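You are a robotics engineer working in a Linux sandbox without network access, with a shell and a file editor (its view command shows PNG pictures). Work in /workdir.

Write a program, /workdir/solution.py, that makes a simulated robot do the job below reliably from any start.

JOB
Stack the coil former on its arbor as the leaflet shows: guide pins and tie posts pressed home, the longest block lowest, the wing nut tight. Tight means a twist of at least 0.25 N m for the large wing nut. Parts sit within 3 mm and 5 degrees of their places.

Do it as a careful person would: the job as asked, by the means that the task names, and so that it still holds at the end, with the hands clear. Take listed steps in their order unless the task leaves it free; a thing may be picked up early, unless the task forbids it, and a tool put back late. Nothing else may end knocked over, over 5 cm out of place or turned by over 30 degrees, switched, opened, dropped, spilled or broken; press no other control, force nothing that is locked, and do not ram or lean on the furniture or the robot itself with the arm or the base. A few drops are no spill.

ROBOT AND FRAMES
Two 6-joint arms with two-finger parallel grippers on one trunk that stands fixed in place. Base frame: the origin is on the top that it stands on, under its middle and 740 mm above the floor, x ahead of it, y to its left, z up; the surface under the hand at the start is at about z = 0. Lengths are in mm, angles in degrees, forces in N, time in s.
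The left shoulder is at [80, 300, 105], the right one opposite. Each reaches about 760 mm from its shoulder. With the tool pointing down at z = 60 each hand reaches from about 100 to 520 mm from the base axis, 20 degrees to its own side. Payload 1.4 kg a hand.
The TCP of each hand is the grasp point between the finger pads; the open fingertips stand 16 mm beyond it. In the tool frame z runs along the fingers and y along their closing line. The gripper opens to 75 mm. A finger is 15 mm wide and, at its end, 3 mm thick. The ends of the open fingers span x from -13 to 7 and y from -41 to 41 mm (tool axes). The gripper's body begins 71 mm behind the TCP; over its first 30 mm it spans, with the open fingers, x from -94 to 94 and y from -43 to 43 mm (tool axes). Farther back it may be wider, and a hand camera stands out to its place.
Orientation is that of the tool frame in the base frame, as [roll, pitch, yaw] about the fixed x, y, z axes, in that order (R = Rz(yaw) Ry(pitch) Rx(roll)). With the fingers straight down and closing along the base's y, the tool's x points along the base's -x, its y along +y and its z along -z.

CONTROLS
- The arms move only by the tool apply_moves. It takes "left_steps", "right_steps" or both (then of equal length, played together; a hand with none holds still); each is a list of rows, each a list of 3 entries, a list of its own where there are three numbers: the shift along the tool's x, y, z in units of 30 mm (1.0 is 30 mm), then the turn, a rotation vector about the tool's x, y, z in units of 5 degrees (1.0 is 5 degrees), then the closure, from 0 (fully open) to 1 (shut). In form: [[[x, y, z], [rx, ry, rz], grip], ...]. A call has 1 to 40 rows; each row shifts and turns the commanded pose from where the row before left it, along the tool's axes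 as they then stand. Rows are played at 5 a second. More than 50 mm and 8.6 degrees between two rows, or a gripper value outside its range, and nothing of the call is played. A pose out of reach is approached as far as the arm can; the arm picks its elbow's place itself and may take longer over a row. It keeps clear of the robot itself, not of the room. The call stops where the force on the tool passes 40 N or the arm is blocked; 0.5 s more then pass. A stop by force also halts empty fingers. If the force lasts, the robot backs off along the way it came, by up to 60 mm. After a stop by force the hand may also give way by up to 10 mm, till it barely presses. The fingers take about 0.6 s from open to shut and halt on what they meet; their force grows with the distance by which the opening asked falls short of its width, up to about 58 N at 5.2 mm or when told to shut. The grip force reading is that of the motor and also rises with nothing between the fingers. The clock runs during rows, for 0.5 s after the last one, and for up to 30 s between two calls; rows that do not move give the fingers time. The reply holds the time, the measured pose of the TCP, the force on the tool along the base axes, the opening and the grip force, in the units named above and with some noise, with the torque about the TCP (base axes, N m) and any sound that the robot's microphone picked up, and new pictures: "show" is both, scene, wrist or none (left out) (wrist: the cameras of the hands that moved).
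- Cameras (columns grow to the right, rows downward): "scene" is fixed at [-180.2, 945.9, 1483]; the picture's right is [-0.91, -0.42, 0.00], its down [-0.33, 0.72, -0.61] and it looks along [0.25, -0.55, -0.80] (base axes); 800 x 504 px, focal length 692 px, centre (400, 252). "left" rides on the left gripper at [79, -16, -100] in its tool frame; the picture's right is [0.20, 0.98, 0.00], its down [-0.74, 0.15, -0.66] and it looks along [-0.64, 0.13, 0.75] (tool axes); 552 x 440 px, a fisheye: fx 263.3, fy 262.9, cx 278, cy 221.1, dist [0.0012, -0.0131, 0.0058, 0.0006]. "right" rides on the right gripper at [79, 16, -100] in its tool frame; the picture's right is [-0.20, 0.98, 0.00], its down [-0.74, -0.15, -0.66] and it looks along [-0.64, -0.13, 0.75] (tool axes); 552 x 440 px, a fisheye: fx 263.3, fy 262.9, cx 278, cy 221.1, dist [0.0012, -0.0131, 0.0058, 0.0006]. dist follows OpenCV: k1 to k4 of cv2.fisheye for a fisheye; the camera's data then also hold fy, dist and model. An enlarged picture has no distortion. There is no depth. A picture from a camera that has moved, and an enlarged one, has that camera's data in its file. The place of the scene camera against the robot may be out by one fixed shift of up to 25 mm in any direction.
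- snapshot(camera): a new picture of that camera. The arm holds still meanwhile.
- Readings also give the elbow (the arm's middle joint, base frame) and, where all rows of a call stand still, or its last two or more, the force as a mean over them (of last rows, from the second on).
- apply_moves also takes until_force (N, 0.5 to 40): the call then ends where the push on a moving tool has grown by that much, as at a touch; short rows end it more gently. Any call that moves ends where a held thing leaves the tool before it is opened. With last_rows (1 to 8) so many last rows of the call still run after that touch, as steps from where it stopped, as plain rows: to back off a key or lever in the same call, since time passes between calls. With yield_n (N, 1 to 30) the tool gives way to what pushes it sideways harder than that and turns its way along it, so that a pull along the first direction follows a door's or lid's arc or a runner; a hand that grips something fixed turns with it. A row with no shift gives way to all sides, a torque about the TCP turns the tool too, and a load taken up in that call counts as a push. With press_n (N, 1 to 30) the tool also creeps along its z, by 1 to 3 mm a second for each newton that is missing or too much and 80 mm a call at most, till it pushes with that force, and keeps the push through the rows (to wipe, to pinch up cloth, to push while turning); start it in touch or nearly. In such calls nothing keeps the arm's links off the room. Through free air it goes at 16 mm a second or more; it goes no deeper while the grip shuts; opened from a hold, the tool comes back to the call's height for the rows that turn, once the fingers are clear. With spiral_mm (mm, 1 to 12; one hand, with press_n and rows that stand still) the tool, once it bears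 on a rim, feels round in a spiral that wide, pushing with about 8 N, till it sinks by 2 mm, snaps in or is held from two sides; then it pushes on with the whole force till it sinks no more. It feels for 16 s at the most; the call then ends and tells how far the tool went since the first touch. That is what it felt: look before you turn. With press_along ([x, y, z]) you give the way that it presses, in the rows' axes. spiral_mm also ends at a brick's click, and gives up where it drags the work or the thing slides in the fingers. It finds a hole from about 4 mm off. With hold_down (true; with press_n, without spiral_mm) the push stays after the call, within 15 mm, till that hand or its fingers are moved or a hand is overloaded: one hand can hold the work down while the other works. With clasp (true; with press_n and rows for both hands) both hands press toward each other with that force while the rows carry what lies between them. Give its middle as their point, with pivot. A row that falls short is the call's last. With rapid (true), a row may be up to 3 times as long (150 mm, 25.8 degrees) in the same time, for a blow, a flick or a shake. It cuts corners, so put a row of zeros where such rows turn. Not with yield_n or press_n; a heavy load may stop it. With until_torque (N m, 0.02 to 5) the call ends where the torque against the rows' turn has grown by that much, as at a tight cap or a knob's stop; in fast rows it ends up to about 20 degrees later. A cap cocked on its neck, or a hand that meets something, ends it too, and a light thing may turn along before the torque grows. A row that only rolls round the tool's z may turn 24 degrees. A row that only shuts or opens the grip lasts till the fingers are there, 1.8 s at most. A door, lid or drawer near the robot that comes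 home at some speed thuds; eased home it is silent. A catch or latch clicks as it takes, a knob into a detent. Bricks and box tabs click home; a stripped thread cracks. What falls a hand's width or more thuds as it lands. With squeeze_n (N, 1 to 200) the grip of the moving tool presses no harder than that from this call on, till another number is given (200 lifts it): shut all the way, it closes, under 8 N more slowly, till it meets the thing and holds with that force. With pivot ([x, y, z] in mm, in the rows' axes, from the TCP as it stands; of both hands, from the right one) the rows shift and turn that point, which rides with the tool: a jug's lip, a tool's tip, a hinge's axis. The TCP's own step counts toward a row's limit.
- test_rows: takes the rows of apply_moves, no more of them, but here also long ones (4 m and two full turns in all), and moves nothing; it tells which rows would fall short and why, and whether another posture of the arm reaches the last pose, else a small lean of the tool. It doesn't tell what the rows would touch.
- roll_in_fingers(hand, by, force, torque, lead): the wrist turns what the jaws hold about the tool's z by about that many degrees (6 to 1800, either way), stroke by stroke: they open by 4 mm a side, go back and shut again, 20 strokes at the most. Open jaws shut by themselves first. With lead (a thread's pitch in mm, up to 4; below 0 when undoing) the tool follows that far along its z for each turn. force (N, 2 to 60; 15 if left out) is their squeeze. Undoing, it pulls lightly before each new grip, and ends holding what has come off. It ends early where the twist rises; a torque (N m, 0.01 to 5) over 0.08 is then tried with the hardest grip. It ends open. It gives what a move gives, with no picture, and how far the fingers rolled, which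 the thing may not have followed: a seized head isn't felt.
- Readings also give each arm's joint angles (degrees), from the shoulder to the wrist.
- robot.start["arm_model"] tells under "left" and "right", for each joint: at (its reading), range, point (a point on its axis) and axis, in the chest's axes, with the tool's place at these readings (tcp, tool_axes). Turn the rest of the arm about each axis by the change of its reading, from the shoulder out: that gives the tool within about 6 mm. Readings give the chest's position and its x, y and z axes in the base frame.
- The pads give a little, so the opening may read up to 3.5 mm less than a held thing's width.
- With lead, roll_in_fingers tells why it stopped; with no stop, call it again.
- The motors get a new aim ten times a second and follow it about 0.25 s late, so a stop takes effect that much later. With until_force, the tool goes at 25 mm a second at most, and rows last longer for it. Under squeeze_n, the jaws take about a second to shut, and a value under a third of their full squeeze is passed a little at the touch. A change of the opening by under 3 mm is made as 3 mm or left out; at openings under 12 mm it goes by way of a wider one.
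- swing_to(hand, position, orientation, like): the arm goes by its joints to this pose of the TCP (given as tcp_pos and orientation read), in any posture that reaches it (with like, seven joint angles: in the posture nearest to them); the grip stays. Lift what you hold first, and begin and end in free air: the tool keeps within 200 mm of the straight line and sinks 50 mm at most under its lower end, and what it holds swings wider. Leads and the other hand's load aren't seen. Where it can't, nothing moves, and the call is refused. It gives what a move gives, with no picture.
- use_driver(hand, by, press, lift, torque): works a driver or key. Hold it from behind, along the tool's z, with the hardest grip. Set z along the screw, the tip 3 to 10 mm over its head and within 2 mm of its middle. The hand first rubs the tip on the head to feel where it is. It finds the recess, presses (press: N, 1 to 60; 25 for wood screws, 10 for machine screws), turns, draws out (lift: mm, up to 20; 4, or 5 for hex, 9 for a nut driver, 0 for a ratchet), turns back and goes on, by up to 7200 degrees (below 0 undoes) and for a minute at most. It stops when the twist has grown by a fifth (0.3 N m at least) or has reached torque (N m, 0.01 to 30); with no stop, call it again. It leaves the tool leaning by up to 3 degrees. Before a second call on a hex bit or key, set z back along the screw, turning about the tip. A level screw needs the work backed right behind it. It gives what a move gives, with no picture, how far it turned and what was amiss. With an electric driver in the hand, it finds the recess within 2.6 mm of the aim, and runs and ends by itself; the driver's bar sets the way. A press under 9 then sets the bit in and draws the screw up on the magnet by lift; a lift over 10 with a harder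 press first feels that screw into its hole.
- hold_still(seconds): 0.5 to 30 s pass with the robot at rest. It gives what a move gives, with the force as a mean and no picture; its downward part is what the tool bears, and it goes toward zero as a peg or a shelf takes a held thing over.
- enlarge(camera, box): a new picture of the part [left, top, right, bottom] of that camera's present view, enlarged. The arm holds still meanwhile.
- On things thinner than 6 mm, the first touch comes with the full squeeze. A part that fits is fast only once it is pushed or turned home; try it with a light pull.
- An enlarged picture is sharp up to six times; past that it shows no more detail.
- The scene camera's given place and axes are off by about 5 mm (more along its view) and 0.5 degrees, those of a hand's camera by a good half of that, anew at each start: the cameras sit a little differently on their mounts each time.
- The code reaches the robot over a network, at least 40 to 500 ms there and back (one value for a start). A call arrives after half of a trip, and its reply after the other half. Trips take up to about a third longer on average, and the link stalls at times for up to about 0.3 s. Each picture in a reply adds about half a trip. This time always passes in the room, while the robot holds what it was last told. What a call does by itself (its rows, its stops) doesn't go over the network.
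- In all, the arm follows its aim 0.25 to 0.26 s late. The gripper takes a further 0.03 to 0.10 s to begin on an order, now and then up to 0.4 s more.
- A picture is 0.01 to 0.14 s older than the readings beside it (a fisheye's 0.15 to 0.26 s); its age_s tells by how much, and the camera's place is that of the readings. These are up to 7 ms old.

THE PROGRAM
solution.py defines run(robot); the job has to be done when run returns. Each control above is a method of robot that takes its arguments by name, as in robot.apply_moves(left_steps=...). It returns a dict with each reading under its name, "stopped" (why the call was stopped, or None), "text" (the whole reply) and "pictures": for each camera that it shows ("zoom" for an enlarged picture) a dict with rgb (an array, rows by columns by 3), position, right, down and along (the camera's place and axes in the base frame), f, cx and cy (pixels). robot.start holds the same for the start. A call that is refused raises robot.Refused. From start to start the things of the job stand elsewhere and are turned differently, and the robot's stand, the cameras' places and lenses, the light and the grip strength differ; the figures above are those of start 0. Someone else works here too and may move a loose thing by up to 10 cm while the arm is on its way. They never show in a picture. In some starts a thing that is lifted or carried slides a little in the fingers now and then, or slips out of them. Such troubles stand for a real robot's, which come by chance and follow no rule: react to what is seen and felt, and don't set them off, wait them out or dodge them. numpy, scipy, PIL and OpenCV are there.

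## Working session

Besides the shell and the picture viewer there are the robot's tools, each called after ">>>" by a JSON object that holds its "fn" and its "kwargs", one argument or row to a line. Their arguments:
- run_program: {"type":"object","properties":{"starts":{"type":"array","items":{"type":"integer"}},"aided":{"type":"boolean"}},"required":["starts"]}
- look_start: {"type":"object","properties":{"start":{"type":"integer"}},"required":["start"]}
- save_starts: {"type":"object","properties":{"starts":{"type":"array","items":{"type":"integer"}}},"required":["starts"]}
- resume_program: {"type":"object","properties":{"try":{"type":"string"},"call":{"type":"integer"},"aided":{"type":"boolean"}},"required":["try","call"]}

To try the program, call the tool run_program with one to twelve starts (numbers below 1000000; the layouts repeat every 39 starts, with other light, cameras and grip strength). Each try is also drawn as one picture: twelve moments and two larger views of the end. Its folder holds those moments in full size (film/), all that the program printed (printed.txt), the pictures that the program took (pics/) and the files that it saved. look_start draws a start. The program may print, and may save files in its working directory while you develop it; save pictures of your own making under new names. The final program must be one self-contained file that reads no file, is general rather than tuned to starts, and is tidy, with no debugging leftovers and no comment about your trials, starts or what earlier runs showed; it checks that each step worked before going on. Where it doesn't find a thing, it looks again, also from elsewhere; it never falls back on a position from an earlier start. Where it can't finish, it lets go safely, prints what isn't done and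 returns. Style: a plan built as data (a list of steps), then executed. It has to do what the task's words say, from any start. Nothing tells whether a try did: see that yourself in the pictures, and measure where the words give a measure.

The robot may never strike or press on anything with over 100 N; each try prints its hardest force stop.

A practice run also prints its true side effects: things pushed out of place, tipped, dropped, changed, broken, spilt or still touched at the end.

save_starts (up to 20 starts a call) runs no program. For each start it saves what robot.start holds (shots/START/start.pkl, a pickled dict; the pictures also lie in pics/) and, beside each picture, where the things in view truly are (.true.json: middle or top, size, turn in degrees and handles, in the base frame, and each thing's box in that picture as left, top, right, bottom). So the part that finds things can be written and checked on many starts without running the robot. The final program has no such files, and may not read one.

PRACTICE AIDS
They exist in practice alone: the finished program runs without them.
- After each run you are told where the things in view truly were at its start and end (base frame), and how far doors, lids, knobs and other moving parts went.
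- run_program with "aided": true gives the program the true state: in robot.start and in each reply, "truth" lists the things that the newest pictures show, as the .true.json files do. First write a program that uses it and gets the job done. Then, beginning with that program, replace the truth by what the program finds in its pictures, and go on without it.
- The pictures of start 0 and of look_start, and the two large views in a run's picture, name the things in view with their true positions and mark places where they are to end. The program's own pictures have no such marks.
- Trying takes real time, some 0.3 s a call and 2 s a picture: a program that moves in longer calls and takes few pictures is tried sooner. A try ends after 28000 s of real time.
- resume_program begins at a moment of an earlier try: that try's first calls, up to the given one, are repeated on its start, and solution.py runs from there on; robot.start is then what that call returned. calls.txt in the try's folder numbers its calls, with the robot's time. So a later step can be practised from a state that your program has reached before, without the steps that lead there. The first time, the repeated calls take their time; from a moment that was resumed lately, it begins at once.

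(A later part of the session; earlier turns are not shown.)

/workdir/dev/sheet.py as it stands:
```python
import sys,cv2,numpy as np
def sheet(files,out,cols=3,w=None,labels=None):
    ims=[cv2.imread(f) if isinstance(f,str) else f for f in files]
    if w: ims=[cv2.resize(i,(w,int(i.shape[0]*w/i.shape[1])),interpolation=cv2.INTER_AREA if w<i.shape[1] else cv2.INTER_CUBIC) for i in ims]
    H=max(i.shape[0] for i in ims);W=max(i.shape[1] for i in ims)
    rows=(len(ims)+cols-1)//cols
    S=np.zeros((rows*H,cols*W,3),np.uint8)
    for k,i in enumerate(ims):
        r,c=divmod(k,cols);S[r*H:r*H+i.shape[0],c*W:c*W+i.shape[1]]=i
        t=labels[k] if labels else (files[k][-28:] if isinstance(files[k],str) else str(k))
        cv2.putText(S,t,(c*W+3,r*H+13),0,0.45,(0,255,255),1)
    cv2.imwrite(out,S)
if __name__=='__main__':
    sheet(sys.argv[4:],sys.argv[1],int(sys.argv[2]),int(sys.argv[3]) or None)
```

```bash
cd /workdir; cat src/80_handling.py
```

```text
# ---------------------------------------------------------------------------------------------------- handling

IN_HAND = (2, 0.7, 2, 1, 4, 1)          # how far a held thing may be from where it was, in the tool frame
POOR = -15.0                            # a grip that rates lower is worth a detour


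class Handler(World):
    """Takes parts up and brings them to the arbor."""

    def spare(self, kind):
        """The things of this kind that are known and not yet in place."""
        return [thing for thing in self.all(kind) if thing.pose is not None and not thing.placed]

    def holder(self):
        return next((hand for hand in self.hands if hand.held), None)

    def depth(self, step, pose):
        """How far past the step's rim a part at this pose has gone onto the arbor; zero if it is elsewhere."""
        x, y, z = where(inverse(self.arbor.pose @ shift(step.x)) @ pose)
        return max(step.rim - z, 0.0) if math.hypot(x, y) < 8 and z > step.home - 8 else 0.0

    @contextlib.contextmanager
    def foreseeing(self, steps):
        """Plan as if these steps were done."""
        parts = [Thing(step.kind, self.arbor.pose @ shift(step.x, 0, step.home), True) for step in steps]
        self.things += parts
        try:
            yield
        finally:
            self.things = [thing for thing in self.things if thing not in parts]

    def choose(self, step):
        """The best grip on a part for this step, of those that also suit the arbor."""
        things = [thing for thing in self.spare(step.kind) if self.depth(step, thing.pose)] or self.spare(step.kind)
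        whim = np.random.default_rng(self.setbacks)
        options = []
        for hand in self.hands:
            space = Space(self, hand, things, REST, 0)
            options += [(plan_placing(space, self.arbor.pose, step, grip).rating - norm(where(grip)[:2]) / 3
                         + whim.uniform(0, 3 * self.setbacks), hand, grip) for grip in step.kind.grips]
        spaces = {(hand, thing): Space(self, hand, [thing], REST, 0) for hand in self.hands for thing in things}
        best = Grasp(-np.inf)
        for rating, hand, grip in sorted(options, key=lambda option: -option[0]):
            for thing in things if rating + 15 > best.rating else ():
                grasp = plan_picking(spaces[hand, thing], thing, grip, max(ABOVE, self.depth(step, thing.pose) + 10))
                grasp.rating += rating - norm(thing.middle - arm_base(hand.side)) / 40
                best = max(best, grasp, key=lambda grasp: grasp.rating)
        return best

    def look_again(self, hand, thing):
        """Bring a loose thing's pose up to date from close by; it is lost if it should show and doesn't."""
        view, blockers = self.closeup(hand, thing.middle, 170), self.blockers(thing)
        if thing.kind is PIN and thing.pose[Z, Z] > 0.9:
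            found = self.locate_pin(thing.pose, view, blockers, 9)
        else:
            found = self.locate(thing.kind, thing.pose, view, blockers, (4, 4, 1.5, 1, 1, 6))
        if not found and view.expect(thing.kind.shape, thing.pose, blockers)[3] < 0.6:
            return
        if not found:
            self.mislay(thing)
            raise Setback(f"the {thing.kind.name} is no longer where it was")
        thing.pose = found.pose

    def mislay(self, thing):
        """Forget where a thing is; with a pin that stood in its block, also the block and the other pin."""
        block = self.all(PIN_BLOCK)[0]
        self.last_seen = thing.middle
        if thing.kind is PIN and block.pose is not None and norm(where(thing.pose) - where(block.pose)) < 32:
            for each in (block, *self.spare(PIN)):
                each.pose = None
        thing.pose = None

    def seize(self, grasp):
        """Look at the thing from above its grip, go down and shut the fingers on it."""
        hand, thing, kind = grasp.hand, grasp.thing, grasp.thing.kind
        self.go(self.other(hand), REST)
        hand.grip(grasp.opening)
        planned = thing.pose @ grasp.grip
        self.go(hand, hand.model.joints(shift(z=ABOVE) @ planned))
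        self.look_again(hand, thing)
        grips = spins(kind) @ grasp.grip
        grip = grips[np.argmin(abs(thing.pose @ grips - planned)[:, :3, :3].sum((1, 2)))]
        tool = thing.pose @ grip
        if strides(np.array([planned, tool]))[0] > 40 or norm(where(tool) - where(planned)) > 10:
            raise Setback(f"the {kind.name} lies otherwise than it did")
        hand.line(shift(z=14) @ tool)
        for _ in range(2):
            hand.line(tool, CREEP)
            if norm(where(hand.pose) - where(tool)) < 1.5:
                break
        hand.grip(0)
        if not grasp.width - 4.5 < hand.opening < (grasp.width + grasp.opening) / 2:
            hand.grip(grasp.opening)
            hand.line(shift(z=ABOVE) @ tool)
            raise Setback(f"the fingers did not close well on the {kind.name}")
        hand.held, hand.hold, hand.snapped = thing, inverse(grip), False
        return hand

    def slide(self, hand, start, rise):
        """Move the load straight up or down from a pose, in short stages so that the arm is not wound up if it
        catches; returns whether it got there."""
        for stage in np.linspace(0, rise, math.ceil(abs(rise) / 14) + 1)[1:]:
            tool = shift(z=stage) @ start @ inverse(hand.hold)
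            for _ in range(3):
                hand.line(tool, 7, free=False)
                self.check_grip(hand)
                if (tool - hand.pose)[Z, 3] * np.sign(rise) < 7:
                    break
                hand.relax()
                hand.line(shift(z=-20 * np.sign(rise)) @ tool, CREEP, free=False)
            else:
                return False
        return True

    def lift(self, hand, step):
        """Raise the load off the table, or off the arbor, and see how it sits in the fingers."""
        depth = self.depth(step, hand.load)
        if not depth:
            hand.line(shift(z=ABOVE) @ hand.pose)
        elif not self.slide(hand, hand.load, depth + 10):
            self.let_go(hand)
            raise Setback(f"the {step.kind.name} sticks on the arbor")
        self.sight_load(hand)

    def check_grip(self, hand):
        if hand.has_dropped:
            raise Setback(f"the {self.let_go(hand).kind.name} slipped out of the fingers")

    def true_view(self, hand, point, span):
        """An enlarged view whose pose is corrected by what it shows of the arbor."""
        view = self.closeup(hand, point, span)
        found = self.sight_arbor(view, self.arbor.pose, 0.25, self.blockers(self.arbor))
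        if found.support > 0.5:
            view.pose = self.arbor.pose @ inverse(found.pose) @ view.pose
        return view

    def sight_load(self, hand, watched=False):
        """See how the thing sits in the fingers; with the other hand watching, against the arbor."""
        self.check_grip(hand)
        kind, start = hand.held.kind, hand.load
        middle = carry(start, kind.shape.middle)
        views = [self.true_view(each, middle, 150) for each in self.hands] if watched else [self.closeup(hand, middle, 150)]
        blockers, fits = self.blockers(hand.held), [Fit(start, 0.0, 0.0)]
        for slack, enough in ((1, 0.6), (3, 0.42)):
            tilts = np.arange(-4 * slack, 4 * slack + 1) * 70 / kind.shape.radius
            depths = (0,) if watched else np.arange(1 - slack, slack, 2) * 3
            guesses = [shift(*views[0].pose[:3, Z] * depth) @ hand.pose @ turn(Y, tilt) @ hand.hold
                       for tilt in tilts for depth in depths]
            spread = np.multiply(IN_HAND, [slack, 1, slack, 1, slack, 1])
            fits += [fit(kind.shape, start, hand.pose, spread, views, blockers, guess=guess)
                     for guess in align(kind.shape, guesses, 3 * slack, views, blockers)[:4]]
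            found = max(fits, key=lambda found: found.support)
            if found.support > enough:
                hand.hold = inverse(hand.pose) @ found.pose
                return
        raise Setback(f"the {kind.name} does not show well in the fingers")

    def withdraw(self, hand, distance=55.0):
        """Take the open fingers away from what they are round: upward or backward, whichever has more room."""
        space, ways = Space(self, hand, floor=0), []
        for share in np.linspace(0, 1, 5):
            way = unit((1 - share) * np.array([0, 0, 1.0]) - share * hand.pose[:3, Z])
            path = hand.model.joints(shift(*np.outer(way, np.linspace(0, distance, 8)[1:])) @ hand.pose)
            path = path[np.minimum.accumulate(leeway(path)) > 1]
            gaps = np.array([space.clearance(joints, hand.opening) for joints in path])
            ways.append((np.where(gaps < 2, 20 * (gaps - 2), 5 + gaps.clip(max=10)).sum(), path))
        path = max(ways, key=lambda way: way[0])[1]
        if len(path):
            hand.follow(path, SLOW)

    def let_go(self, hand):
        thing = hand.held
        thing.pose, hand.held = hand.load, None
        hand.grip(min(hand.opening + 14, OPEN))
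        return thing

    def put_down(self, hand, pose):
        thing, tool = hand.held, pose @ inverse(hand.hold)
        self.go(self.other(hand), REST)
        self.go(hand, hand.model.joints(shift(z=ABOVE) @ tool))
        self.check_grip(hand)
        hand.line(shift(z=8) @ tool)
        hand.line(shift(z=-2) @ tool, CREEP, free=False)
        self.let_go(hand).pose = pose
        hand.line(shift(z=ABOVE) @ tool)
        self.look_again(hand, thing)

    def move_out(self, grasp, step, earlier=()):
        """Lay a part where it can be gripped well for its step, also once the earlier steps are done."""
        if grasp.hand is None:
            raise Setback(f"no {step.kind.name} lies where it can be gripped")
        hand = self.seize(grasp)
        hand.line(shift(z=ABOVE) @ hand.pose)
        self.check_grip(hand)
        with self.foreseeing(earlier):
            pose = plan_regrasp(self, hand, step)
        self.put_down(hand, pose)

    def move_in_time(self, step, earlier):
        """Move the step's parts away from the arbor if the earlier steps would leave little room to grip them."""
        if self.holder():
            self.put_down(self.holder(), plan_regrasp(self, self.holder(), step))
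        for thing in self.spare(step.kind):
            if norm(thing.middle - where(self.arbor.pose)) < 220:
                with self.foreseeing(earlier):
                    later = plan_moving(self, thing).rating
                now = plan_moving(self, thing) if later < 3 else Grasp(later)
                if now.rating > later + 2:
                    self.move_out(now, step, earlier)

    def fetch(self, step):
        """Get the step's part into a hand that can seat it; returns the hand and how."""
        for _ in range(4):
            hand = self.holder()
            if hand is None:
                grasp = self.choose(step)
                if grasp.rating < POOR:
                    rough = max((plan_moving(self, thing) for thing in self.spare(step.kind) if thing.middle[Z] < 25),
                                key=lambda grasp: grasp.rating, default=Grasp(-np.inf))
                    if grasp.hand is None or rough.rating > grasp.rating + 25:
                        self.move_out(rough, step)
                        continue
                hand = self.seize(grasp)
                self.lift(hand, step)
            elif self.depth(step, hand.load):
                self.lift(hand, step)
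            placing = plan_placing(Space(self, hand, (), REST, 0), self.arbor.pose, step, inverse(hand.hold))
            if placing.seat is not None:
                return hand, placing
            self.put_down(hand, plan_regrasp(self, hand, step))
        raise Setback(f"the {step.kind.name} was not got into a good grip")

    def watch(self, hand, target, postures):
        """Put the other hand's camera where it sees the target from another side than this hand's does.

        This hand is going to take the postures, the first of them while it is watched.
        """
        watcher = self.other(hand)
        own = unit(target - where(hand.model.camera(hand.joints)))
        tool = hand.model.tool(postures[0])
        blockers = self.bodies() + [(hand.shape, shift(z=rise) @ tool, 4) for rise in (-10, 0, 15)]
        blockers = [body for body in blockers if body[0].distance(carry(inverse(body[1]), [target]))[0] > body[2]]
        watcher.grip(OPEN)
        space = Space(self, watcher, others=[hand.joints, *postures])
        steep = (30, 48, 14)[self.setbacks % 3]
        self.go(watcher, space.vantage(target, (180, 215, 250, 300), lambda joints, sight: (
            abs(steepness(sight) - steep) + 60 * abs(sight @ own) + 0.05 * norm(joints - watcher.joints)), blockers))
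```

```bash
cd /workdir; cat src/85_steps.py src/90_plan.py; cat dev/dbg.py dev/harness.py dev/build.sh
```

```text
# -------------------------------------------------------------------------------------------- seating the parts

HOLE_DEPTH = 10.0
PIN_TOPS = 108 - HOLE_DEPTH
THREAD = 99.0                           # the height at which the thread takes the nut
TIGHT = 0.55                            # N m: well over what is asked, as the arm's friction is in the reading


def height(hand, seat):
    """How far the hand's load is above its seat."""
    return (inverse(seat) @ hand.load)[Z, 3]


def is_past(hand, seat, level):
    """Whether the load is in line with its seat, and below this level."""
    return height(hand, seat) < level and norm(where(inverse(seat) @ hand.load)[:2]) < 1.3


def holding_at(hand, seat, heights):
    """The tool's poses that have the load so far above its seat."""
    return shift(z=heights) @ seat @ inverse(hand.hold)


def bear_down(hand, seat, force):
    hand.push(holding_at(hand, seat, height(hand, seat) - min(force, 2)), (0, 0, -force), where(seat))


def rub(hand, seat, radius):
    """Slide the load round in a narrowing spiral under a light push, so that it drops past what it has caught on."""
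    share, level = np.linspace(0, 1, 57), height(hand, seat)
    reach, angle = radius * np.minimum(7 * share, 1.1 * (1 - share)), 7 * math.pi * share
    tools = shift(reach * np.cos(angle), reach * np.sin(angle)) @ holding_at(hand, seat, level - 1)
    strain = deflection(hand.joints, hand.side, (0, 0, -3), carry(seat, (0, 0, level)))
    hand.follow(hand.model.joints(tools), radius / 3, free=False, strain=strain)
    bear_down(hand, seat, 0)


def about(frame, angles, rise=0.0):
    """Motions round and along the z axis of a frame."""
    return frame @ shift(z=rise) @ turn(Z, angles) @ inverse(frame)


class Builder(Handler):
    """Seats the parts on the arbor."""

    def present(self, step):
        """Fetch the step's part and hold it over its seat, in sight of both cameras."""
        hand, placing = self.fetch(step)
        seat = placing.seat
        above = hand.model.joints(holding_at(hand, seat, step.rim + np.array([25, 18, 10])))
        self.go(self.other(hand), REST)
        self.go(hand, above[np.argmax(np.minimum(leeway(above), 3))])
        self.check_grip(hand)
        way_down = hand.model.joints(holding_at(hand, seat, np.linspace(step.rim, placing.low, 4)))
        self.watch(hand, carry(seat, (0, 0, step.rim + 5)), way_down)
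        self.sight_load(hand, watched=True)
        return hand, placing

    def enter(self, hand, seat, rim, depth):
        """Lower the load till it is so deep past a rim; where it catches, rub it in, or lift it and aim anew."""
        for _ in range(4):
            hand.line(holding_at(hand, seat, rim + 7))
            hand.line(holding_at(hand, seat, rim + 3), CREEP)
            self.sight_load(hand, watched=True)
            hand.line(holding_at(hand, seat, rim - depth - 3), CREEP, free=False)
            for radius in (0, 3, 5):
                if radius:
                    rub(hand, seat, radius)
                self.sight_load(hand, watched=True)
                if hand.snapped or is_past(hand, seat, rim - depth):
                    return
        raise Setback(f"the {hand.held.kind.name} does not go on")

    def sight_seated(self, thing, seat, heights, hands, enough=0.4):
        """See how high, and how far turned, a part sits on the arbor; returns the height."""
        kind, shape = thing.kind, thing.kind.shape
        target = carry(seat, shape.middle + (0, 0, np.mean(heights)))
        views = [self.true_view(hand, target, 130 + np.ptp(heights)) for hand in hands]
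        blockers, guesses, fits = self.blockers(thing), [], [Fit(seat, 0.0, 0.0)]
        for level in heights:
            turns_freely = kind is NUT or abs(level - PIN_TOPS) < 2
            guesses += [shift(z=level) @ seat @ turn(Z, by)
                        for by in np.arange(0, 180, 250 / shape.radius if turns_freely else 180)]
        for guess in align(shape, guesses, 1.5, views, blockers)[:6]:
            start = shift(*(where(seat) - where(guess))[:2]) @ guess
            fits.append(fit(shape, start, start, (0.5, 0.5, 3, 2, 2, 6), views, blockers, guess=guess))
        found = max(fits, key=lambda found: found.support)
        if found.support < enough:
            raise Setback(f"the {kind.name} does not show on the arbor")
        thing.pose = found.pose
        return (inverse(seat) @ found.pose)[Z, 3]

    def is_home(self, thing, seat, home, start, enough=0.4):
        """Whether a part that was let go at the height start now sits where it should."""
        heights = np.arange(home - 2, max(start, home) + 3, 2.5)
        thing.placed = self.sight_seated(thing, seat, heights, self.hands, enough) < home + 1
        if thing.placed and thing.kind is not NUT:
            thing.pose = shift(z=home) @ seat
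        return thing.placed

    def leave(self, hand, step, seat):
        """Let the load go; unless it has snapped home, see that it has sunk to its place."""
        thing, start = hand.held, height(hand, seat)
        self.let_go(hand).pose = shift(z=step.home) @ seat
        thing.placed = hand.snapped
        self.withdraw(hand)
        if not thing.placed and not self.is_home(thing, seat, step.home, start):
            raise Setback(f"the {step.kind.name} sits too high")

    def press_in(self, step):
        """Set a pin or a post in its hole, and press harder and harder till it is heard to snap home."""
        hand = self.holder()
        if not hand and any(self.depth(step, thing.pose) > 1 for thing in self.spare(step.kind)):
            hand = self.seize(self.choose(step))
        elif not (hand and hand.snapped):
            hand, placing = self.present(step)
            self.enter(hand, placing.seat, step.rim, 1.5)
        seat = shift(*carry(self.arbor.pose, (step.x, 0, 0))) @ turn(Z, yaw_of(hand.load))
        pressed = holding_at(hand, seat, step.home)
        for force in (7, 14, 20, 27, 34):
            if not hand.snapped:
                hand.push(pressed, (0, 0, -force), where(seat))
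        hand.push(pressed, (0, 0, 0), where(seat))
        if not hand.snapped:
            raise Setback(f"the {step.kind.name} does not snap in")
        self.leave(hand, step, seat)

    def stack(self, step):
        """Thread a plate or a block over the shaft and the guide pins, and lower it onto the stack."""
        hand, placing = self.present(step)
        for rim in (SHAFT, PIN_TOPS):
            self.enter(hand, placing.seat, rim, 4)
        level = height(hand, placing.seat)
        self.slide(hand, shift(z=level) @ placing.seat, placing.low - level)
        self.leave(hand, step, placing.seat)

    def set_on(self, step):
        """Slip the nut over the shaft, down to where the thread begins."""
        hand, placing = self.present(step)
        self.enter(hand, placing.seat, step.rim, 6)
        hand.line(holding_at(hand, placing.seat, max(placing.low, THREAD + 1)), CREEP, free=False)
        self.leave(hand, step, placing.seat)

    def inspect_seat(self, thing, step):
        """Look from two sides whether a part is on the step's seat; it is lost if it doesn't show there."""
        seat = self.arbor.pose @ shift(step.x)
        hand = self.hands[int(seat[Y, 3] < 0)]
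        target = carry(seat, (0, 0, step.home + 2 * step.kind.shape.middle[Z] + 2))
        self.go(self.other(hand), REST)
        hand.grip(OPEN)
        self.go(hand, Space(self, hand).vantage(target, (200, 240, 280), lambda joints, sight: (
            abs(steepness(sight) - 30 - 5 * self.setbacks) + 0.05 * norm(joints - REST)), self.bodies([thing])))
        thing.pose = None
        with contextlib.suppress(Setback):
            self.watch(hand, target, [hand.joints])
        with contextlib.suppress(Setback):
            self.is_home(thing, seat, step.home, step.rim - 5, enough=0.5)

    def free(self, hand):
        """Get an empty hand away from whatever it is round or next to."""
        if hand.closure == 1:
            hand.grip(min(hand.opening + 14, OPEN))
        if Space(self, hand, floor=0).clearance(hand.joints, hand.opening) < 8:
            self.withdraw(hand)

    def recover(self, step):
        """After a setback: ease the arms, get the empty hands clear, and find out where the step's parts are."""
        for hand in self.hands:
            hand.relax()
            if hand.has_dropped:
                self.let_go(hand)
            if not hand.held:
                self.free(hand)
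        hand = self.holder()
        if hand:
            if self.setbacks % (6 if step.kind is PIN else 3) == 0 and not self.depth(step, hand.load):
                self.put_down(hand, plan_regrasp(self, hand, step))
            return
        for thing in self.all(step.kind):
            if thing.pose is not None and not thing.placed and carry(thing.pose, step.kind.shape.corners)[:, Z].min() > 25:
                self.last_seen = thing.middle
            elif thing.pose is not None:
                continue
            if self.last_seen is not None and norm((self.last_seen - where(self.arbor.pose))[:2]) < 120:
                self.inspect_seat(thing, step)
            else:
                thing.pose = None
        if self.lost(step.kind):
            self.survey(where(self.arbor.pose) if self.last_seen is None else self.last_seen)

    def plan_turning(self, nut, step):
        """The hand that turns the nut, and its pose at the end of a stroke for a nut at height zero."""
        axis = self.arbor.pose
        headings, leans = grid(np.arange(0, 360, 10), np.arange(10, 56, 5))
        tools = np.array([shift(*where(axis)) @ shift(z=20) @ turn(Z, heading) @ pinch(lean, 5)
                          for heading, lean in zip(headings, leans)])
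        moves = about(axis, *grid([-5, 30, 65, 100], [step.home, THREAD + 3, THREAD + 25]))
        (rating, n), hand = max(((Space(self, hand, [nut], REST, 0).best_way(tools, moves, 66, -abs(leans - 20) / 2), hand)
                                 for hand in self.hands), key=lambda option: option[0][0])
        if n is None:
            raise Setback("no hand has room to turn the nut")
        return hand, tools[n], headings[n]

    def screw_down(self, step):
        """Turn the nut tight in strokes of a quarter turn, gripping its neck and its wings' tips by turns."""
        nut, axis = self.all(NUT)[0], self.arbor.pose
        hand, tool, heading = self.plan_turning(nut, step)
        level = (inverse(axis) @ nut.pose)[Z, 3]
        sweep = lambda start, end: hand.model.joints(about(axis, np.linspace(start, end, 10), level) @ tool)
        self.go(self.other(hand), REST)
        hand.grip(66)
        self.go(hand, hand.model.joints(about(axis, 90, level + 25) @ tool))
        hand.line(about(axis, 90, level) @ tool)
        for _ in range(40):
            level = self.sight_seated(nut, axis, level + np.array([-1.5, 0, 1.5]), [hand])
            stroke = (yaw_of(nut.pose) - heading - 10) % 90 + 10
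            if abs(stroke - 90) > 4:
                hand.follow(sweep(90, stroke))
            hand.grip(0)
            with contextlib.suppress(Setback):
                hand.follow(sweep(stroke, 0), 25 if level > step.home + 1.2 else 10, free=False, until_torque=0.3)
            angle = yaw_of(hand.pose @ inverse(tool))
            while angle > 2 and abs(hand.torque[Z]) < TIGHT:
                angle -= 2.5
                hand.follow(sweep(angle + 2.5, angle)[-1:], free=False)
            tight = abs(hand.torque[Z]) >= TIGHT
            hand.grip(66)
            if tight and level < step.home + 1.5:
                return self.withdraw(hand)
            hand.follow(sweep(angle, 90))
        raise Setback("the nut does not get tight")

    def retire(self, step):
        """Lay down whatever is still held for this step, and take both hands clear."""
        with contextlib.suppress(Setback):
            if self.holder() and not self.depth(step, self.holder().load):
                self.put_down(self.holder(), plan_regrasp(self, self.holder(), step))
        for hand in self.hands:
            with contextlib.suppress(Setback):
                if hand.held:
                    self.let_go(hand)
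                self.free(hand)
                self.go(hand, REST)
# -------------------------------------------------------------------------------------------------------- plan

ATTEMPTS = 9                            # at one step


def pressed(kind, x):
    return Step(Builder.press_in, kind, x, rim=0, free=-HOLE_DEPTH, home=-HOLE_DEPTH)


def stacked(kind, home):
    return Step(Builder.stack, kind, 0, rim=SHAFT, free=max(home, 70), home=home)


ASSEMBLY = [
    pressed(PIN, -20), pressed(PIN, 20),
    stacked(PLATE, 0), stacked(RED, 5),
    stacked(PLATE, 17), stacked(YELLOW, 22),
    stacked(PLATE, 34), stacked(GREEN, 39),
    stacked(PLATE, 51), stacked(BLUE, 56),
    stacked(PLATE, 68), stacked(WHITE, 73),
    stacked(PLATE, 85),
    pressed(POST, -70), pressed(POST, 70),
    Step(Builder.set_on, NUT, 0, rim=SHAFT, free=112, home=THREAD),
    Step(Builder.screw_down, NUT, 0, rim=THREAD, free=90, home=90),
]
CLEARING = [replace(step, action=functools.partial(Builder.move_in_time, earlier=ASSEMBLY[2:n]))
            for n, step in enumerate(ASSEMBLY[:-1]) if step.kind not in (PIN, PLATE)]
PLAN = ASSEMBLY[:2] + CLEARING + ASSEMBLY[2:]


def carry_out(builder, step):
    """Do one step, trying again in other ways after a setback."""
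    placed = lambda: sum(thing.placed for thing in builder.things)
    before = placed()
    for builder.setbacks in range(ATTEMPTS):
        try:
            if builder.setbacks:
                builder.recover(step)
            if placed() == before:
                step.action(builder, step)
            return
        except Setback as setback:
            print(f"Setback: {setback}.")
    raise Setback(f"the {step.kind.name} was given up")


def run(robot):
    builder, todo = Builder(robot), list(PLAN)
    try:
        builder.get_ready()
        while todo:
            carry_out(builder, todo[0])
            todo.pop(0)
        print("The coil former is stacked and its nut is tight.")
    except Setback as setback:
        left = [f"{step.action.__name__} {step.kind.name}" for step in ASSEMBLY if any(step is each for each in todo)]
        print(f"Stopped: {setback}. Not done: {', '.join(left)}.")
    builder.retire((todo or PLAN)[0])

# ---- dev tracing
def _wrap(cls,name,after):
    f=getattr(cls,name)
    def g(s,*a,**k):
        r=f(s,*a,**k);after(s,r,*a,**k);return r
    setattr(cls,name,g)
def _lean(g): return round(float(np.degrees(np.arccos(-g[2,2]))*np.sign(-g[2,0] or 1)))
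_wrap(Handler,'choose',lambda s,r,st:r.hand and print('choose',st.kind.name,r.hand.name,round(r.rating),'lean',_lean(r.grip),where(r.grip).round(),'at',r.thing.middle.round()))
_wrap(Handler,'put_down',lambda s,r,h,p:print('put down at',where(p).round()))
SEAT=[np.eye(4)]
_mo=Handler.move_out
def _move_out(s,g,*a):
    if g.hand: T=g.thing.pose@g.grip;print('move out',g.thing.kind.name,g.hand.name,round(g.rating),'at',g.thing.middle.round(),'w',g.width,g.opening,'tilt',round(np.degrees(np.arccos(-T[2,2]))),'roll',round(np.degrees(np.arcsin(T[2,1]))),'skew',round(np.degrees(np.arcsin(abs(T[:3,1]@g.thing.pose[:3,g.thing.kind.long_axis])))))
    _mo(s,g,*a)
Handler.move_out=_move_out
_rub=rub
def rub(h,seat,r): print('  rub',r);_rub(h,seat,r)
_fo=Hand.follow
def _follow(s,path,pace=TRAVEL,free=True,strain=0.0,**o):
    try: _fo(s,path,pace,free,strain,**o)
    finally:
        if s.closure==1 and not s.held: print('  torque',s.torque,'yaw',yaw_of(s.pose,Y).round(1),'w',s.opening,'F',s.force.round())
Hand.follow=_follow
def _fetched(s,r,st): SEAT[0]=r[1].seat;print('placing',round(r[1].rating),'low',r[1].low)
_wrap(Handler,'fetch',_fetched)
_fit=fit;LAST=[]
def fit(*a,**k):
    F=_fit(*a,**k);LAST.append((a[0],F));return F
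def _sup(shape): return round(float(max([F.support for sh,F in LAST if sh is shape],default=0)),2)
_sl=Handler.sight_load
def _sight_load(s,h,watched=False):
    old=h.hold;sh=h.held.kind.shape;LAST.clear()
    try: _sl(s,h,watched)
    finally: print('  load',_sup(sh),untwist(h.hold@inverse(old)).round(1),'w',h.opening,*(('at',untwist(inverse(SEAT[0])@h.pose@h.hold).round(1),'F',h.force[2]) if watched else ()))
Handler.sight_load=_sight_load
_la=Handler.look_again
def _look_again(s,h,t):
    old=t.pose;LAST.clear()
    try: _la(s,h,t)
    finally: print('  again',_sup(t.kind.shape),t.pose is not None and untwist(inverse(old)@t.pose).round(1))
Handler.look_again=_look_again
_ss=Builder.sight_seated
def _sight_seated(s,t,seat,*a,**k):
    LAST.clear()
    try: return _ss(s,t,seat,*a,**k)
    finally: print('  seated',_sup(t.kind.shape),t.pose is not None and untwist(inverse(seat)@t.pose).round(1))
Builder.sight_seated=_sight_seated
_co=carry_out
def carry_out(b,st):
    k=[s is st for s in ASSEMBLY]
    if True in k: mark(b,str(k.index(True)))
    elif st is CLEARING[0]: mark(b,'c')
    _co(b,st)
def save_world(w,name='world.pkl'):
    pickle.dump(dict(things=[(t.kind.name,t.pose) for t in w.things],placed=[t.placed for t in w.things],errors=[h.model.errors for h in w.hands],
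      sightings=[w.calibration.sightings[h] for h in w.hands],floor=w.floor,bench=w.bench,last_seen=w.last_seen,
      hands=[dict(aim=h.aim,joints=h.joints,extra_trail=h.extra_trail,closure=h.closure,balance=h.balance,mount=h.model.mount,hold=h.hold,held=h.held and w.things.index(h.held),first=dict(h.first_picture,rgb=h.first_picture['rgb']*0)) for h in w.hands]),open(name,'wb'))
def load_world(cls,robot,path):
    D=pickle.load(open(path,'rb'));K={k.name:k for k in globals().values() if isinstance(k,Kind)}
    st=dict(robot.start);st['pictures']={n:dict(d['first'],rgb=d['first']['rgb']+1) for n,d in zip(('left','right'),D['hands'])};robot.start=st
    w=cls(robot);w.things=[Thing(K[k],p,pl) for (k,p),pl in zip(D['things'],D['placed'])];w.arbor=w.calibration.arbor=w.things[0];w.floor=D['floor'];w.bench=D['bench'];w.last_seen=D.get('last_seen')
    for h,d,e,s in zip(w.hands,D['hands'],D['errors'],D['sightings']):
        h.model.errors=e;h.model.mount=d['mount'];w.calibration.sightings[h]=s;h.held=d['held'] and w.things[d['held']]
        for k in('aim','joints','extra_trail','closure','balance','hold'): setattr(h,k,d.get(k,getattr(h,k)))
    return w
def mark(w,tag):
    save_world(w,f'state_{tag}.pkl');save_world(w);print('MARK',tag)

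# ---- dev harness (not part of the final program)
import pickle, time, traceback, builtins
np.set_printoptions(precision=2, suppress=True, linewidth=200)
class Recorder:
    def __init__(s, robot):
        s._r = robot; s.Refused = robot.Refused; s.start = robot.start; s.log = [('start', {}, s.slim(robot.start))]; s.t = robot.start['t']
    def slim(s, r):
        r = dict(r); r['pictures'] = {k: {a: b for a, b in p.items() if a != 'rgb'} for k, p in (r.get('pictures') or {}).items()}
        return r
    def __getattr__(s, name):
        def call(**k):
            try: r = getattr(s._r, name)(**k)
            except s.Refused as e:
                s.log.append((name, k, 'REFUSED ' + str(e))); print('REFUSED', name, e); raise
            s.log.append((name, k, s.slim(r))); s.t = r.get('t', s.t)
            if r.get('stopped'): print('STOPPED', r['stopped'][:90])
            if r.get('heard'): print('HEARD', r['heard'])
            return r
        return call
NOTES = []
def print(*a):
    NOTES.append('%d %.0fs ' % (len(REC.log) - 1, REC.t) + ' '.join(str(x) for x in a))
_run = run
def run(robot):
    global REC
    REC = Recorder(robot); t0 = time.time(); c0 = time.process_time()
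    try: _run(REC)
    except Exception: print(traceback.format_exc()); builtins.print('CRASH')
    finally:
        pickle.dump(REC.log, open('log.pkl', 'wb'))
        open('notes.txt', 'w').write('\n'.join(NOTES) + '\n')
        builtins.print(NOTES[-1][:160] if NOTES else '', '| setbacks', sum('Setback' in n for n in NOTES), '| wall', round(time.time() - t0), 'cpu', round(time.process_time() - c0))
#!/bin/bash
# build.sh [extra dev files...]  -> solution.py with the harness ; build.sh final -> clean
cd /workdir
if [ "$1" = final ]; then cat src/[0-9]*.py > solution.py; else cat src/[0-9]*.py "$@" dev/harness.py > solution.py; fi
python3 -m py_compile solution.py && wc -l solution.py
```

```bash
cd /workdir; cat dev/wall.py; cat dev/oor.py; cat dev/lib.py; cat dev/pl.py; ls runs/024_start191; nproc; free -g
```

```text
import os,sys,glob
for run in sys.argv[1:]:
    F=sorted(glob.glob(f'/workdir/runs/{run}/state_*.pkl'),key=os.path.getmtime);t0=os.path.getmtime(F[0])
    print(run[-3:],' '.join(f"{f.split('_')[-1][:-4]}:{os.path.getmtime(f)-t0:.0f}" for f in F))
exec(open('/workdir/dev/lib.py').read())
for run in sys.argv[1:]:
    L=pickle.load(open(f'/workdir/runs/{run}/log.pkl','rb'))
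    for n,(nm,a,r) in enumerate(L):
        if isinstance(r,str) or nm!='apply_moves': continue
        for l in r['text'].split('\n'):
            if 'out of reach' in l:
                h=l.split()[0];print(run[-3:],n,h[0],len(a[h+'_steps']),l[l.index('row'):][:130],np.delete(r[h+'_joint angles'],2).round(),np.round(r[h+'_tcp_pos']))
"""load all src modules into one namespace"""
import glob,sys,pickle,json,os,re,time
sys.path.insert(0,'/workdir/dev')
from sheet import sheet
for _f in sorted(glob.glob('/workdir/src/[0-9]*.py')):
    exec(compile(open(_f).read(),_f,'exec'))
if os.path.exists('/workdir/tmp/s.png'): os.remove('/workdir/tmp/s.png')
np.set_printoptions(precision=2,suppress=True,linewidth=200)
@functools.lru_cache(maxsize=4)
def load_log(run):
    L=pickle.load(open(f'/workdir/runs/{run}/log.pkl','rb'))
    files=sorted(glob.glob(f'/workdir/runs/{run}/pics/*.png'),key=lambda f:int(os.path.basename(f).split('_')[0]))
    for k,p in L[0][2]['pictures'].items(): p['file']=f'/workdir/runs/{run}/pics/000_{k}.png'
    files=[f for f in files if not os.path.basename(f).startswith('000_')]
    ps=[p for nm,a,r in L[1:] if not isinstance(r,str) for p in r['pictures'].values()]
    for p,f in zip(ps[::-1],files[::-1]): p['file']=f
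    return L
def with_rgb(run,n,r):
    r=dict(r);r['pictures']={k:dict(p,rgb=cv2.imread(p['file'])[:,:,::-1].copy()) for k,p in r['pictures'].items()};return r
class Replay:
    class Refused(Exception): pass
    class End(BaseException): pass
    def __init__(s,run,until=None):
        s.run=run;s.log=load_log(run);s.n=0;s.start=with_rgb(run,0,s.log[0][2]);s.until=until or len(s.log)-1;s.t=0
    def __getattr__(s,name):
        def call(**k):
            if s.n>=s.until: raise s.End('end of log')
            s.n+=1;nm,args,r=s.log[s.n]
            if nm!=name: raise s.End(f'call {s.n}: {name} but log has {nm}')
            if isinstance(r,str): raise s.Refused(r)
            s.t=r.get('t',s.t);return with_rgb(s.run,s.n,r)
        return call
def truths(run):
    out={}
    for nm,a,r in load_log(run):
        if isinstance(r,str): continue
        tr=r.get('truth') or []
        for l in (tr.values() if isinstance(tr,dict) else [tr]):
            for t in l:
                c=np.array(t['centre'])
                if not any(norm(c-np.array(o['centre']))<4 for o in out.setdefault(t['name'],[])): out[t['name']].append(t)
    return out
def survey_views(run):
    """Hands and views of a logged run (uncalibrated)"""
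    R=Replay(run);H={n:Hand(R,n) for n in('left','right')};V=[]
    for n,(nm,a,r) in enumerate(R.log):
        if nm=='apply_moves' or nm=='swing_to':
            h=H[a['hand'] if nm=='swing_to' else 'left' if 'left_steps' in a else 'right']
            if nm=='swing_to': h.aim=backward(h.reading,h.side)
            else:
                T=forward(h.aim,h.side)
                for s,w,g in a[h.name+'_steps']: T=T@twist(np.r_[np.array(s)*30,np.array(w)*5])
                h.aim=backward(T,h.side)
            if not isinstance(r,str): h.take(r)
        elif nm in('snapshot','enlarge'):
            V.append(View(H[a['camera']],list(with_rgb(run,n,r)['pictures'].values())[0]));V[-1].n=n
    return H,V
def draw(view,items,k=1,blockers=(),crop=None):
    """items: (shape,pose[,bgr])"""
    im=cv2.resize(view.picture['rgb'][:,:,::-1],None,fx=k,fy=k,interpolation=cv2.INTER_CUBIC)
    for it in items:
        for u in (view.expect(it[0],it[1],blockers)[1]+.5)*k-.5:
            cv2.circle(im,(int(u[0]*16),int(u[1]*16)),10 if k<2 else 14,it[2] if len(it)>2 else (255,0,255),-1,cv2.LINE_AA,4)
    if crop is not None:
        c=view.pixels(np.asarray(crop[0],float));im=cv2.getRectSubPix(im,(crop[1],crop[1]),tuple(float(x) for x in c*k))
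    return im
def calibrated(st,run='011'):
    D=pickle.load(open(f'/workdir/tmp/cal_{st}.pkl','rb'));w=World(Replay(f'{run}_start{st}'));w.arbor.pose=D['arbor'];V=[]
    for h in w.hands: h.model.errors=D['errors'][h.name]
    for d in D['views']:
        h=w.hands[d['hand']=='right'];h.joints=d['joints'];V.append(View(h,d['picture']))
    return w,V
def ray(view,px):
    p=view.picture;d=(np.array(px,float)-[p['cx'],p['cy']])/[p['f'],p.get('fy',p['f'])]
    if p.get('model')=='fisheye':
        r=norm(d);a=r
        for _ in range(8): a=r/np.polyval([*p['dist'][::-1],1],a*a)
        d=np.r_[d/r*np.sin(a),np.cos(a)]
    else: d=unit(np.r_[d,1])
    return view.pose[:3,:3]@d
def on_plane(view,px,z):
    d=ray(view,px);return view.eye+d*(z-view.eye[2])/d[2]
def triangulate(obs):
    A=[];b=[]
    for v,px in obs:
        d=ray(v,px);P=np.eye(3)-np.outer(d,d);A.append(P);b.append(P@v.eye)
    return np.linalg.lstsq(np.vstack(A),np.concatenate(b),rcond=None)[0]
def run_views(run,ns=None):
    """views of a logged run with its final calibration, by call number; things from world.pkl"""
    D=pickle.load(open(f'/workdir/runs/{run}/world.pkl','rb'));R=Replay(run);H={n:Hand(R,n) for n in('left','right')};V={}
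    for h,e in zip(H.values(),D['errors']): h.model.errors=e
    for n,(nm,a,r) in enumerate(R.log):
        if nm in('apply_moves','swing_to'):
            h=H[a['hand'] if nm=='swing_to' else 'left' if 'left_steps' in a else 'right']
            if nm=='swing_to': h.aim=backward(h.reading,h.side)
            else:
                T=forward(h.aim,h.side)
                for s,w,g in a[h.name+'_steps']: T=T@twist(np.r_[np.array(s)*30,np.array(w)*5])
                h.aim=backward(T,h.side)
            if not isinstance(r,str): h.take(r)
        elif nm in('snapshot','enlarge') and (ns is None or n in ns):
            V[n]=View(H[a['camera']],list(with_rgb(run,n,r)['pictures'].values())[0])
    return V,D['things']
def truth_world(n):
    """a World from the saved truth; the arbor's place is only guessed"""
    w=Builder(Fake(n));T=[]
    for f in glob.glob(f'/workdir/shots/{n}/pics/*.true.json'):
        for t in json.load(open(f))['things']:
            if not any(o['name']==t['name'] and norm(np.subtract(o['centre'],t['centre']))<4 for o in T): T.append(t)
    K={'cheek':PLATE,'red':RED,'yellow':YELLOW,'green':GREEN,'blue':BLUE,'white':WHITE,'guide':PIN,'brass':POST,'large':NUT}
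    w.things.remove(w.all(UNSEEN)[0]);w.floor=10.
    for t in T:
        k=K.get(t['name'].split()[0]);c=t['centre']
        if k is None or not w.lost(k): continue
        P=shift(c[0],c[1])@turn(Z,t['yaw']-90*(k in(NUT,POST)))@k.rests[int(k is NUT and t['tilt']<95)]
        w.lost(k)[0].pose=shift(c[0],c[1],5) if k is PIN else P
        if k is PLATE: w.things.append(Thing(RIBS,P))
    a,b=[where(t.pose) for t in w.all(PIN)];w.all(PIN_BLOCK)[0].pose=shift(*((a+b)/2)[:2])@turn(Z,np.degrees(np.arctan2(*(a-b)[1::-1])))
    c=np.mean([where(t.pose) for t in w.all(PLATE)],0);pts=np.vstack([carry(P,s.cloud) for s,P,_ in w.bodies()])
    def gap(x,y): return min(ARBOR.shape.distance(carry(inverse(shift(x,y,10)@turn(Z,90)),pts*[1,1,0])).min(),POST_BLOCK.shape.distance(carry(inverse(shift(x-105,y-55)@turn(Z,90)),pts*[1,1,0])).min(),20)-abs(y-c[1]+295)*.05-abs(x-385)*.05
    x,y=max(((x,y) for x in(285,335,385) for y in c[1]-np.arange(250,345,10)),key=lambda p:gap(*p))
    w.arbor.pose=shift(x,y,BASE_TOP)@turn(Z,90);w.all(POST_BLOCK)[0].pose=shift(x-105,y-55)@turn(Z,90);w.bench=BENCH+[x,y]
    w.things.append(Thing(LEAFLET,shift(x+192,y)@turn(Y,30)))
    return w
def trace(run,a,b):
    """aim less place of each joint after each call"""
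    L=load_log(run);aim={}
    for n,(nm,k,r) in enumerate(L[:b+1]):
        if isinstance(r,str) or nm not in('apply_moves','swing_to'): continue
        name=k.get('hand') or ('left' if 'left_steps' in k else 'right');side=1 if name=='left' else -1
        P=shift(*r[name+'_tcp_pos']);P[:3,:3]=Rotation.from_euler('xyz',r[name+'_orientation'],degrees=True).as_matrix()
        if nm=='swing_to':
            T=shift(*k['position']);T[:3,:3]=Rotation.from_euler('xyz',k['orientation'],degrees=True).as_matrix()
        else:
            T=aim[name]
            for s,w,g in k[name+'_steps']: T=T@twist(np.r_[np.array(s)*30,np.array(w)*5])
        aim[name]=T;q=backward(P,side)
        if n>=a: print(n,name[0],len(k.get(name+'_steps',[])),'q',q.round(1),'lag',(backward(T,side)-q).round(1),'z',round(P[2,3],1),'F',np.round(r[name+'_ft_force']),'w',r[name+'_grip_width'],(r['stopped'] or '')[:40])
def replay_from(run,tag,until=None):
    """(Replay, Builder) at a MARK of a logged run"""
    src=open('/workdir/dev/dbg.py').read();exec(src[src.index('def load_world'):src.index('def mark')],globals())
    n=int([l for l in open(f'/workdir/runs/{run}/notes.txt') if l.strip().endswith(f'MARK {tag}')][0].split()[0])
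    R=Replay(run,until);R.n=n;R.start=[r for _,_,r in R.log[:n+1] if 'left_tcp_pos' in r][-1]
    return R,load_world(Builder,R,f'/workdir/runs/{run}/state_{tag}.pkl')
def spy(shape,IM,R,calls,**k):
    """draw the best fit of this shape in the views at these calls"""
    global fit
    f0=fit;best={}
    def fit(sh,start,frame,spread,views,blockers=(),*a,**kw):
        F=f0(sh,start,frame,spread,views,blockers,*a,**kw)
        if sh is shape and R.n in calls and F.support>best.get(R.n,0):
            best[R.n]=F.support
            for i,v in enumerate(views):
                s=f0(sh,F.pose,frame,[.01]*6,[v],blockers,(2,))
                im=draw(v,[(sh,F.pose),(ARBOR.shape,W.arbor.pose,(0,255,0))],1,[b for b in blockers if b[0] is not ARBOR.shape]);cv2.putText(im,f'{F.support:.2f} own {s.support:.2f} seen {s.seen:.2f}',(60,30),0,.8,(0,255,255),2);IM[R.n,i]=im
        return F
"""planning test of all steps with teleporting hands: pl.py layout-or-run ..."""
exec(open('/workdir/dev/lib.py').read());exec(open('/workdir/dev/fake.py').read())
OUT=[]
def seize(s,g):
    g.hand.held,g.hand.hold,g.hand.opening=g.thing,inverse(g.grip),g.width-1.5;OUT.append(g.hand.name[0]+str(round(g.rating)));return g.hand
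def put_down(s,h,p): h.held.pose=p;h.held=None;OUT[-1]='*'+OUT[-1]+'>'
Handler.seize=seize;Handler.put_down=put_down;Handler.lift=lambda *a:0;Hand.line=lambda *a,**k:0
def test(W,name):
    OUT.clear();t0=time.process_time()
    for h in W.hands: h.joints=REST.astype(float)
    for k,st in enumerate(PLAN[:-1]):
        if any(st is c for c in CLEARING):
            n=len(OUT)
            try: st.action(W,st)
            except Setback as e: OUT.append(f'[c{e}]');W.hands[0].held=W.hands[1].held=None
            if len(OUT)>n: OUT.append(st.kind.name[:3]+' ')
            continue
        try: h,p=W.fetch(st);thing=h.held;OUT.append((f'^{p.low-st.home:.0f}' if p.low-st.home>20 else '')+' ')
        except Setback as e: OUT.append(f'[{e}] ');thing=(W.spare(st.kind)+W.lost(st.kind))[0]
        for h in W.hands: h.held=None
        thing.pose=W.arbor.pose@shift(st.x,0,st.home);thing.placed=True
    try: h,_,hd=W.plan_turning(W.all(NUT)[0],PLAN[-1]);OUT.append(f'turn {h.name[0]}{hd}')
    except Setback as e: OUT.append(f' [{e}]')
    print(name[-3:],''.join(OUT),f'({time.process_time()-t0:.0f}s)',flush=True)
if __name__=='__main__':
  for a in sys.argv[1:]:
    try: W=replay_from(a,0)[1] if '_' in a else truth_world(int(a))
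    except Exception as e: print(a,repr(e)[:60]);continue
    test(W,a)
calls.txt
film.png
log.pkl
notes.txt
printed.txt
solution.py
state_0.pkl
state_1.pkl
state_10.pkl
state_11.pkl
state_12.pkl
state_13.pkl
state_14.pkl
state_15.pkl
state_16.pkl
state_2.pkl
state_3.pkl
state_4.pkl
state_5.pkl
state_6.pkl
state_7.pkl
state_8.pkl
state_9.pkl
state_c.pkl
world.pkl
2
               total        used        free      shared  buff/cache   available
Mem:               3           0           3           0           0           3
Swap:              0           0           0
```

```bash
cd /workdir; for s in 185 187 188 189 190 191 192 193 194 195; do echo "== $s"; grep -E "MARK|Setback|Stopped" runs/024_start$s/notes.txt 2>/dev/null | awk '{ if ($3=="MARK") printf "%s:%s ", $4, $2; }'; echo; done; head -c 1500 runs/024_start191/calls.txt
```

```text
== 185
0:189s 1:250s c:316s 2:316s 3:418s 4:508s 5:603s 6:733s 7:823s 8:921s 
== 187
0:166s 1:220s c:281s 2:281s 3:1337s 4:1412s 5:1511s 6:1584s 7:1652s 
== 188
0:133s 1:191s c:243s 2:243s 3:350s 4:416s 5:508s 6:582s 7:680s 8:766s 9:848s 10:966s 11:1039s 12:1111s 13:1210s 14:1312s 
== 189

== 190
0:112s 1:183s c:246s 2:246s 3:322s 4:387s 
== 191
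0:160s 1:225s c:293s 2:293s 3:390s 4:488s 5:575s 6:645s 7:715s 8:819s 9:947s 10:1017s 11:1092s 12:1170s 13:1247s 14:1325s 15:1401s 16:2255s 
== 192
0:108s 1:166s c:218s 2:218s 3:324s 4:386s 5:476s 6:549s 7:634s 8:714s 9:798s 10:852s 11:930s 12:1056s 13:1151s 14:1208s 
== 193
0:136s 1:194s c:246s 2:320s 3:386s 4:459s 5:538s 6:614s 7:680s 8:744s 9:806s 
== 194
0:305s 1:384s c:464s 2:626s 3:813s 4:895s 5:993s 6:1134s 7:1208s 8:1300s 9:1372s 10:1518s 11:1612s 
== 195
0:126s 1:190s c:252s 2:306s 3:411s 4:484s 5:549s 6:634s 7:730s 
1 0.9 s swing_to
2 2.0 s swing_to
3 5.1 s apply_moves
4 8.5 s apply_moves
5 8.9 s snapshot
6 14.0 s apply_moves
7 14.4 s snapshot
8 23.0 s apply_moves
9 23.3 s snapshot
10 27.4 s apply_moves
11 27.8 s snapshot
12 33.5 s apply_moves
13 33.8 s snapshot
14 39.8 s apply_moves
15 40.2 s snapshot
16 48.4 s apply_moves
17 48.7 s snapshot
18 53.7 s apply_moves
19 57.5 s apply_moves
20 57.8 s snapshot
21 66.5 s apply_moves
22 66.9 s snapshot
23 71.0 s apply_moves
24 71.4 s snapshot
25 78.6 s apply_moves
26 78.9 s snapshot
27 82.0 s apply_moves
28 82.3 s snapshot
29 86.5 s apply_moves
30 86.8 s snapshot
31 94.7 s apply_moves
32 95.0 s snapshot
33 102.6 s apply_moves
34 102.9 s snapshot
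35 104.3 s enlarge
36 105.3 s enlarge
37 107.8 s enlarge
38 113.0 s apply_moves
39 113.3 s snapshot
40 114.2 s enlarge
41 115.5 s enlarge
42 117.6 s enlarge
43 118.2 s enlarge
44 119.1 s enlarge
45 119.8 s enlarge
46 124.5 s apply_moves
47 127.5 s apply_moves
48 127.8 s snapshot
49 132.0 s apply_moves
50 132.4 s snapshot
51 136.6 s apply_moves
52 140.2 s apply_moves
53 140.5 s snapshot
54 145.1 s apply_moves
55 145.5 s snapshot
56 150.3 s apply_moves
57 153.6 s apply_moves
58 153.9 s snapshot
59 154.8 s enlarge
60 160.2 s apply_moves
61 160.6 s snapshot
62 164.8 s apply_moves
63 168.9 s apply_moves
64 169.2 s enlarge
65 171.8 s apply_moves
66 174.2 s apply_moves
67 176.0 s apply_moves
68 178.7 s apply_moves
69 179.0 s enlarge
70 184.3 s apply_moves
71 185.7 s apply_moves
72 187.3 s apply_moves
73 191.3 s
```

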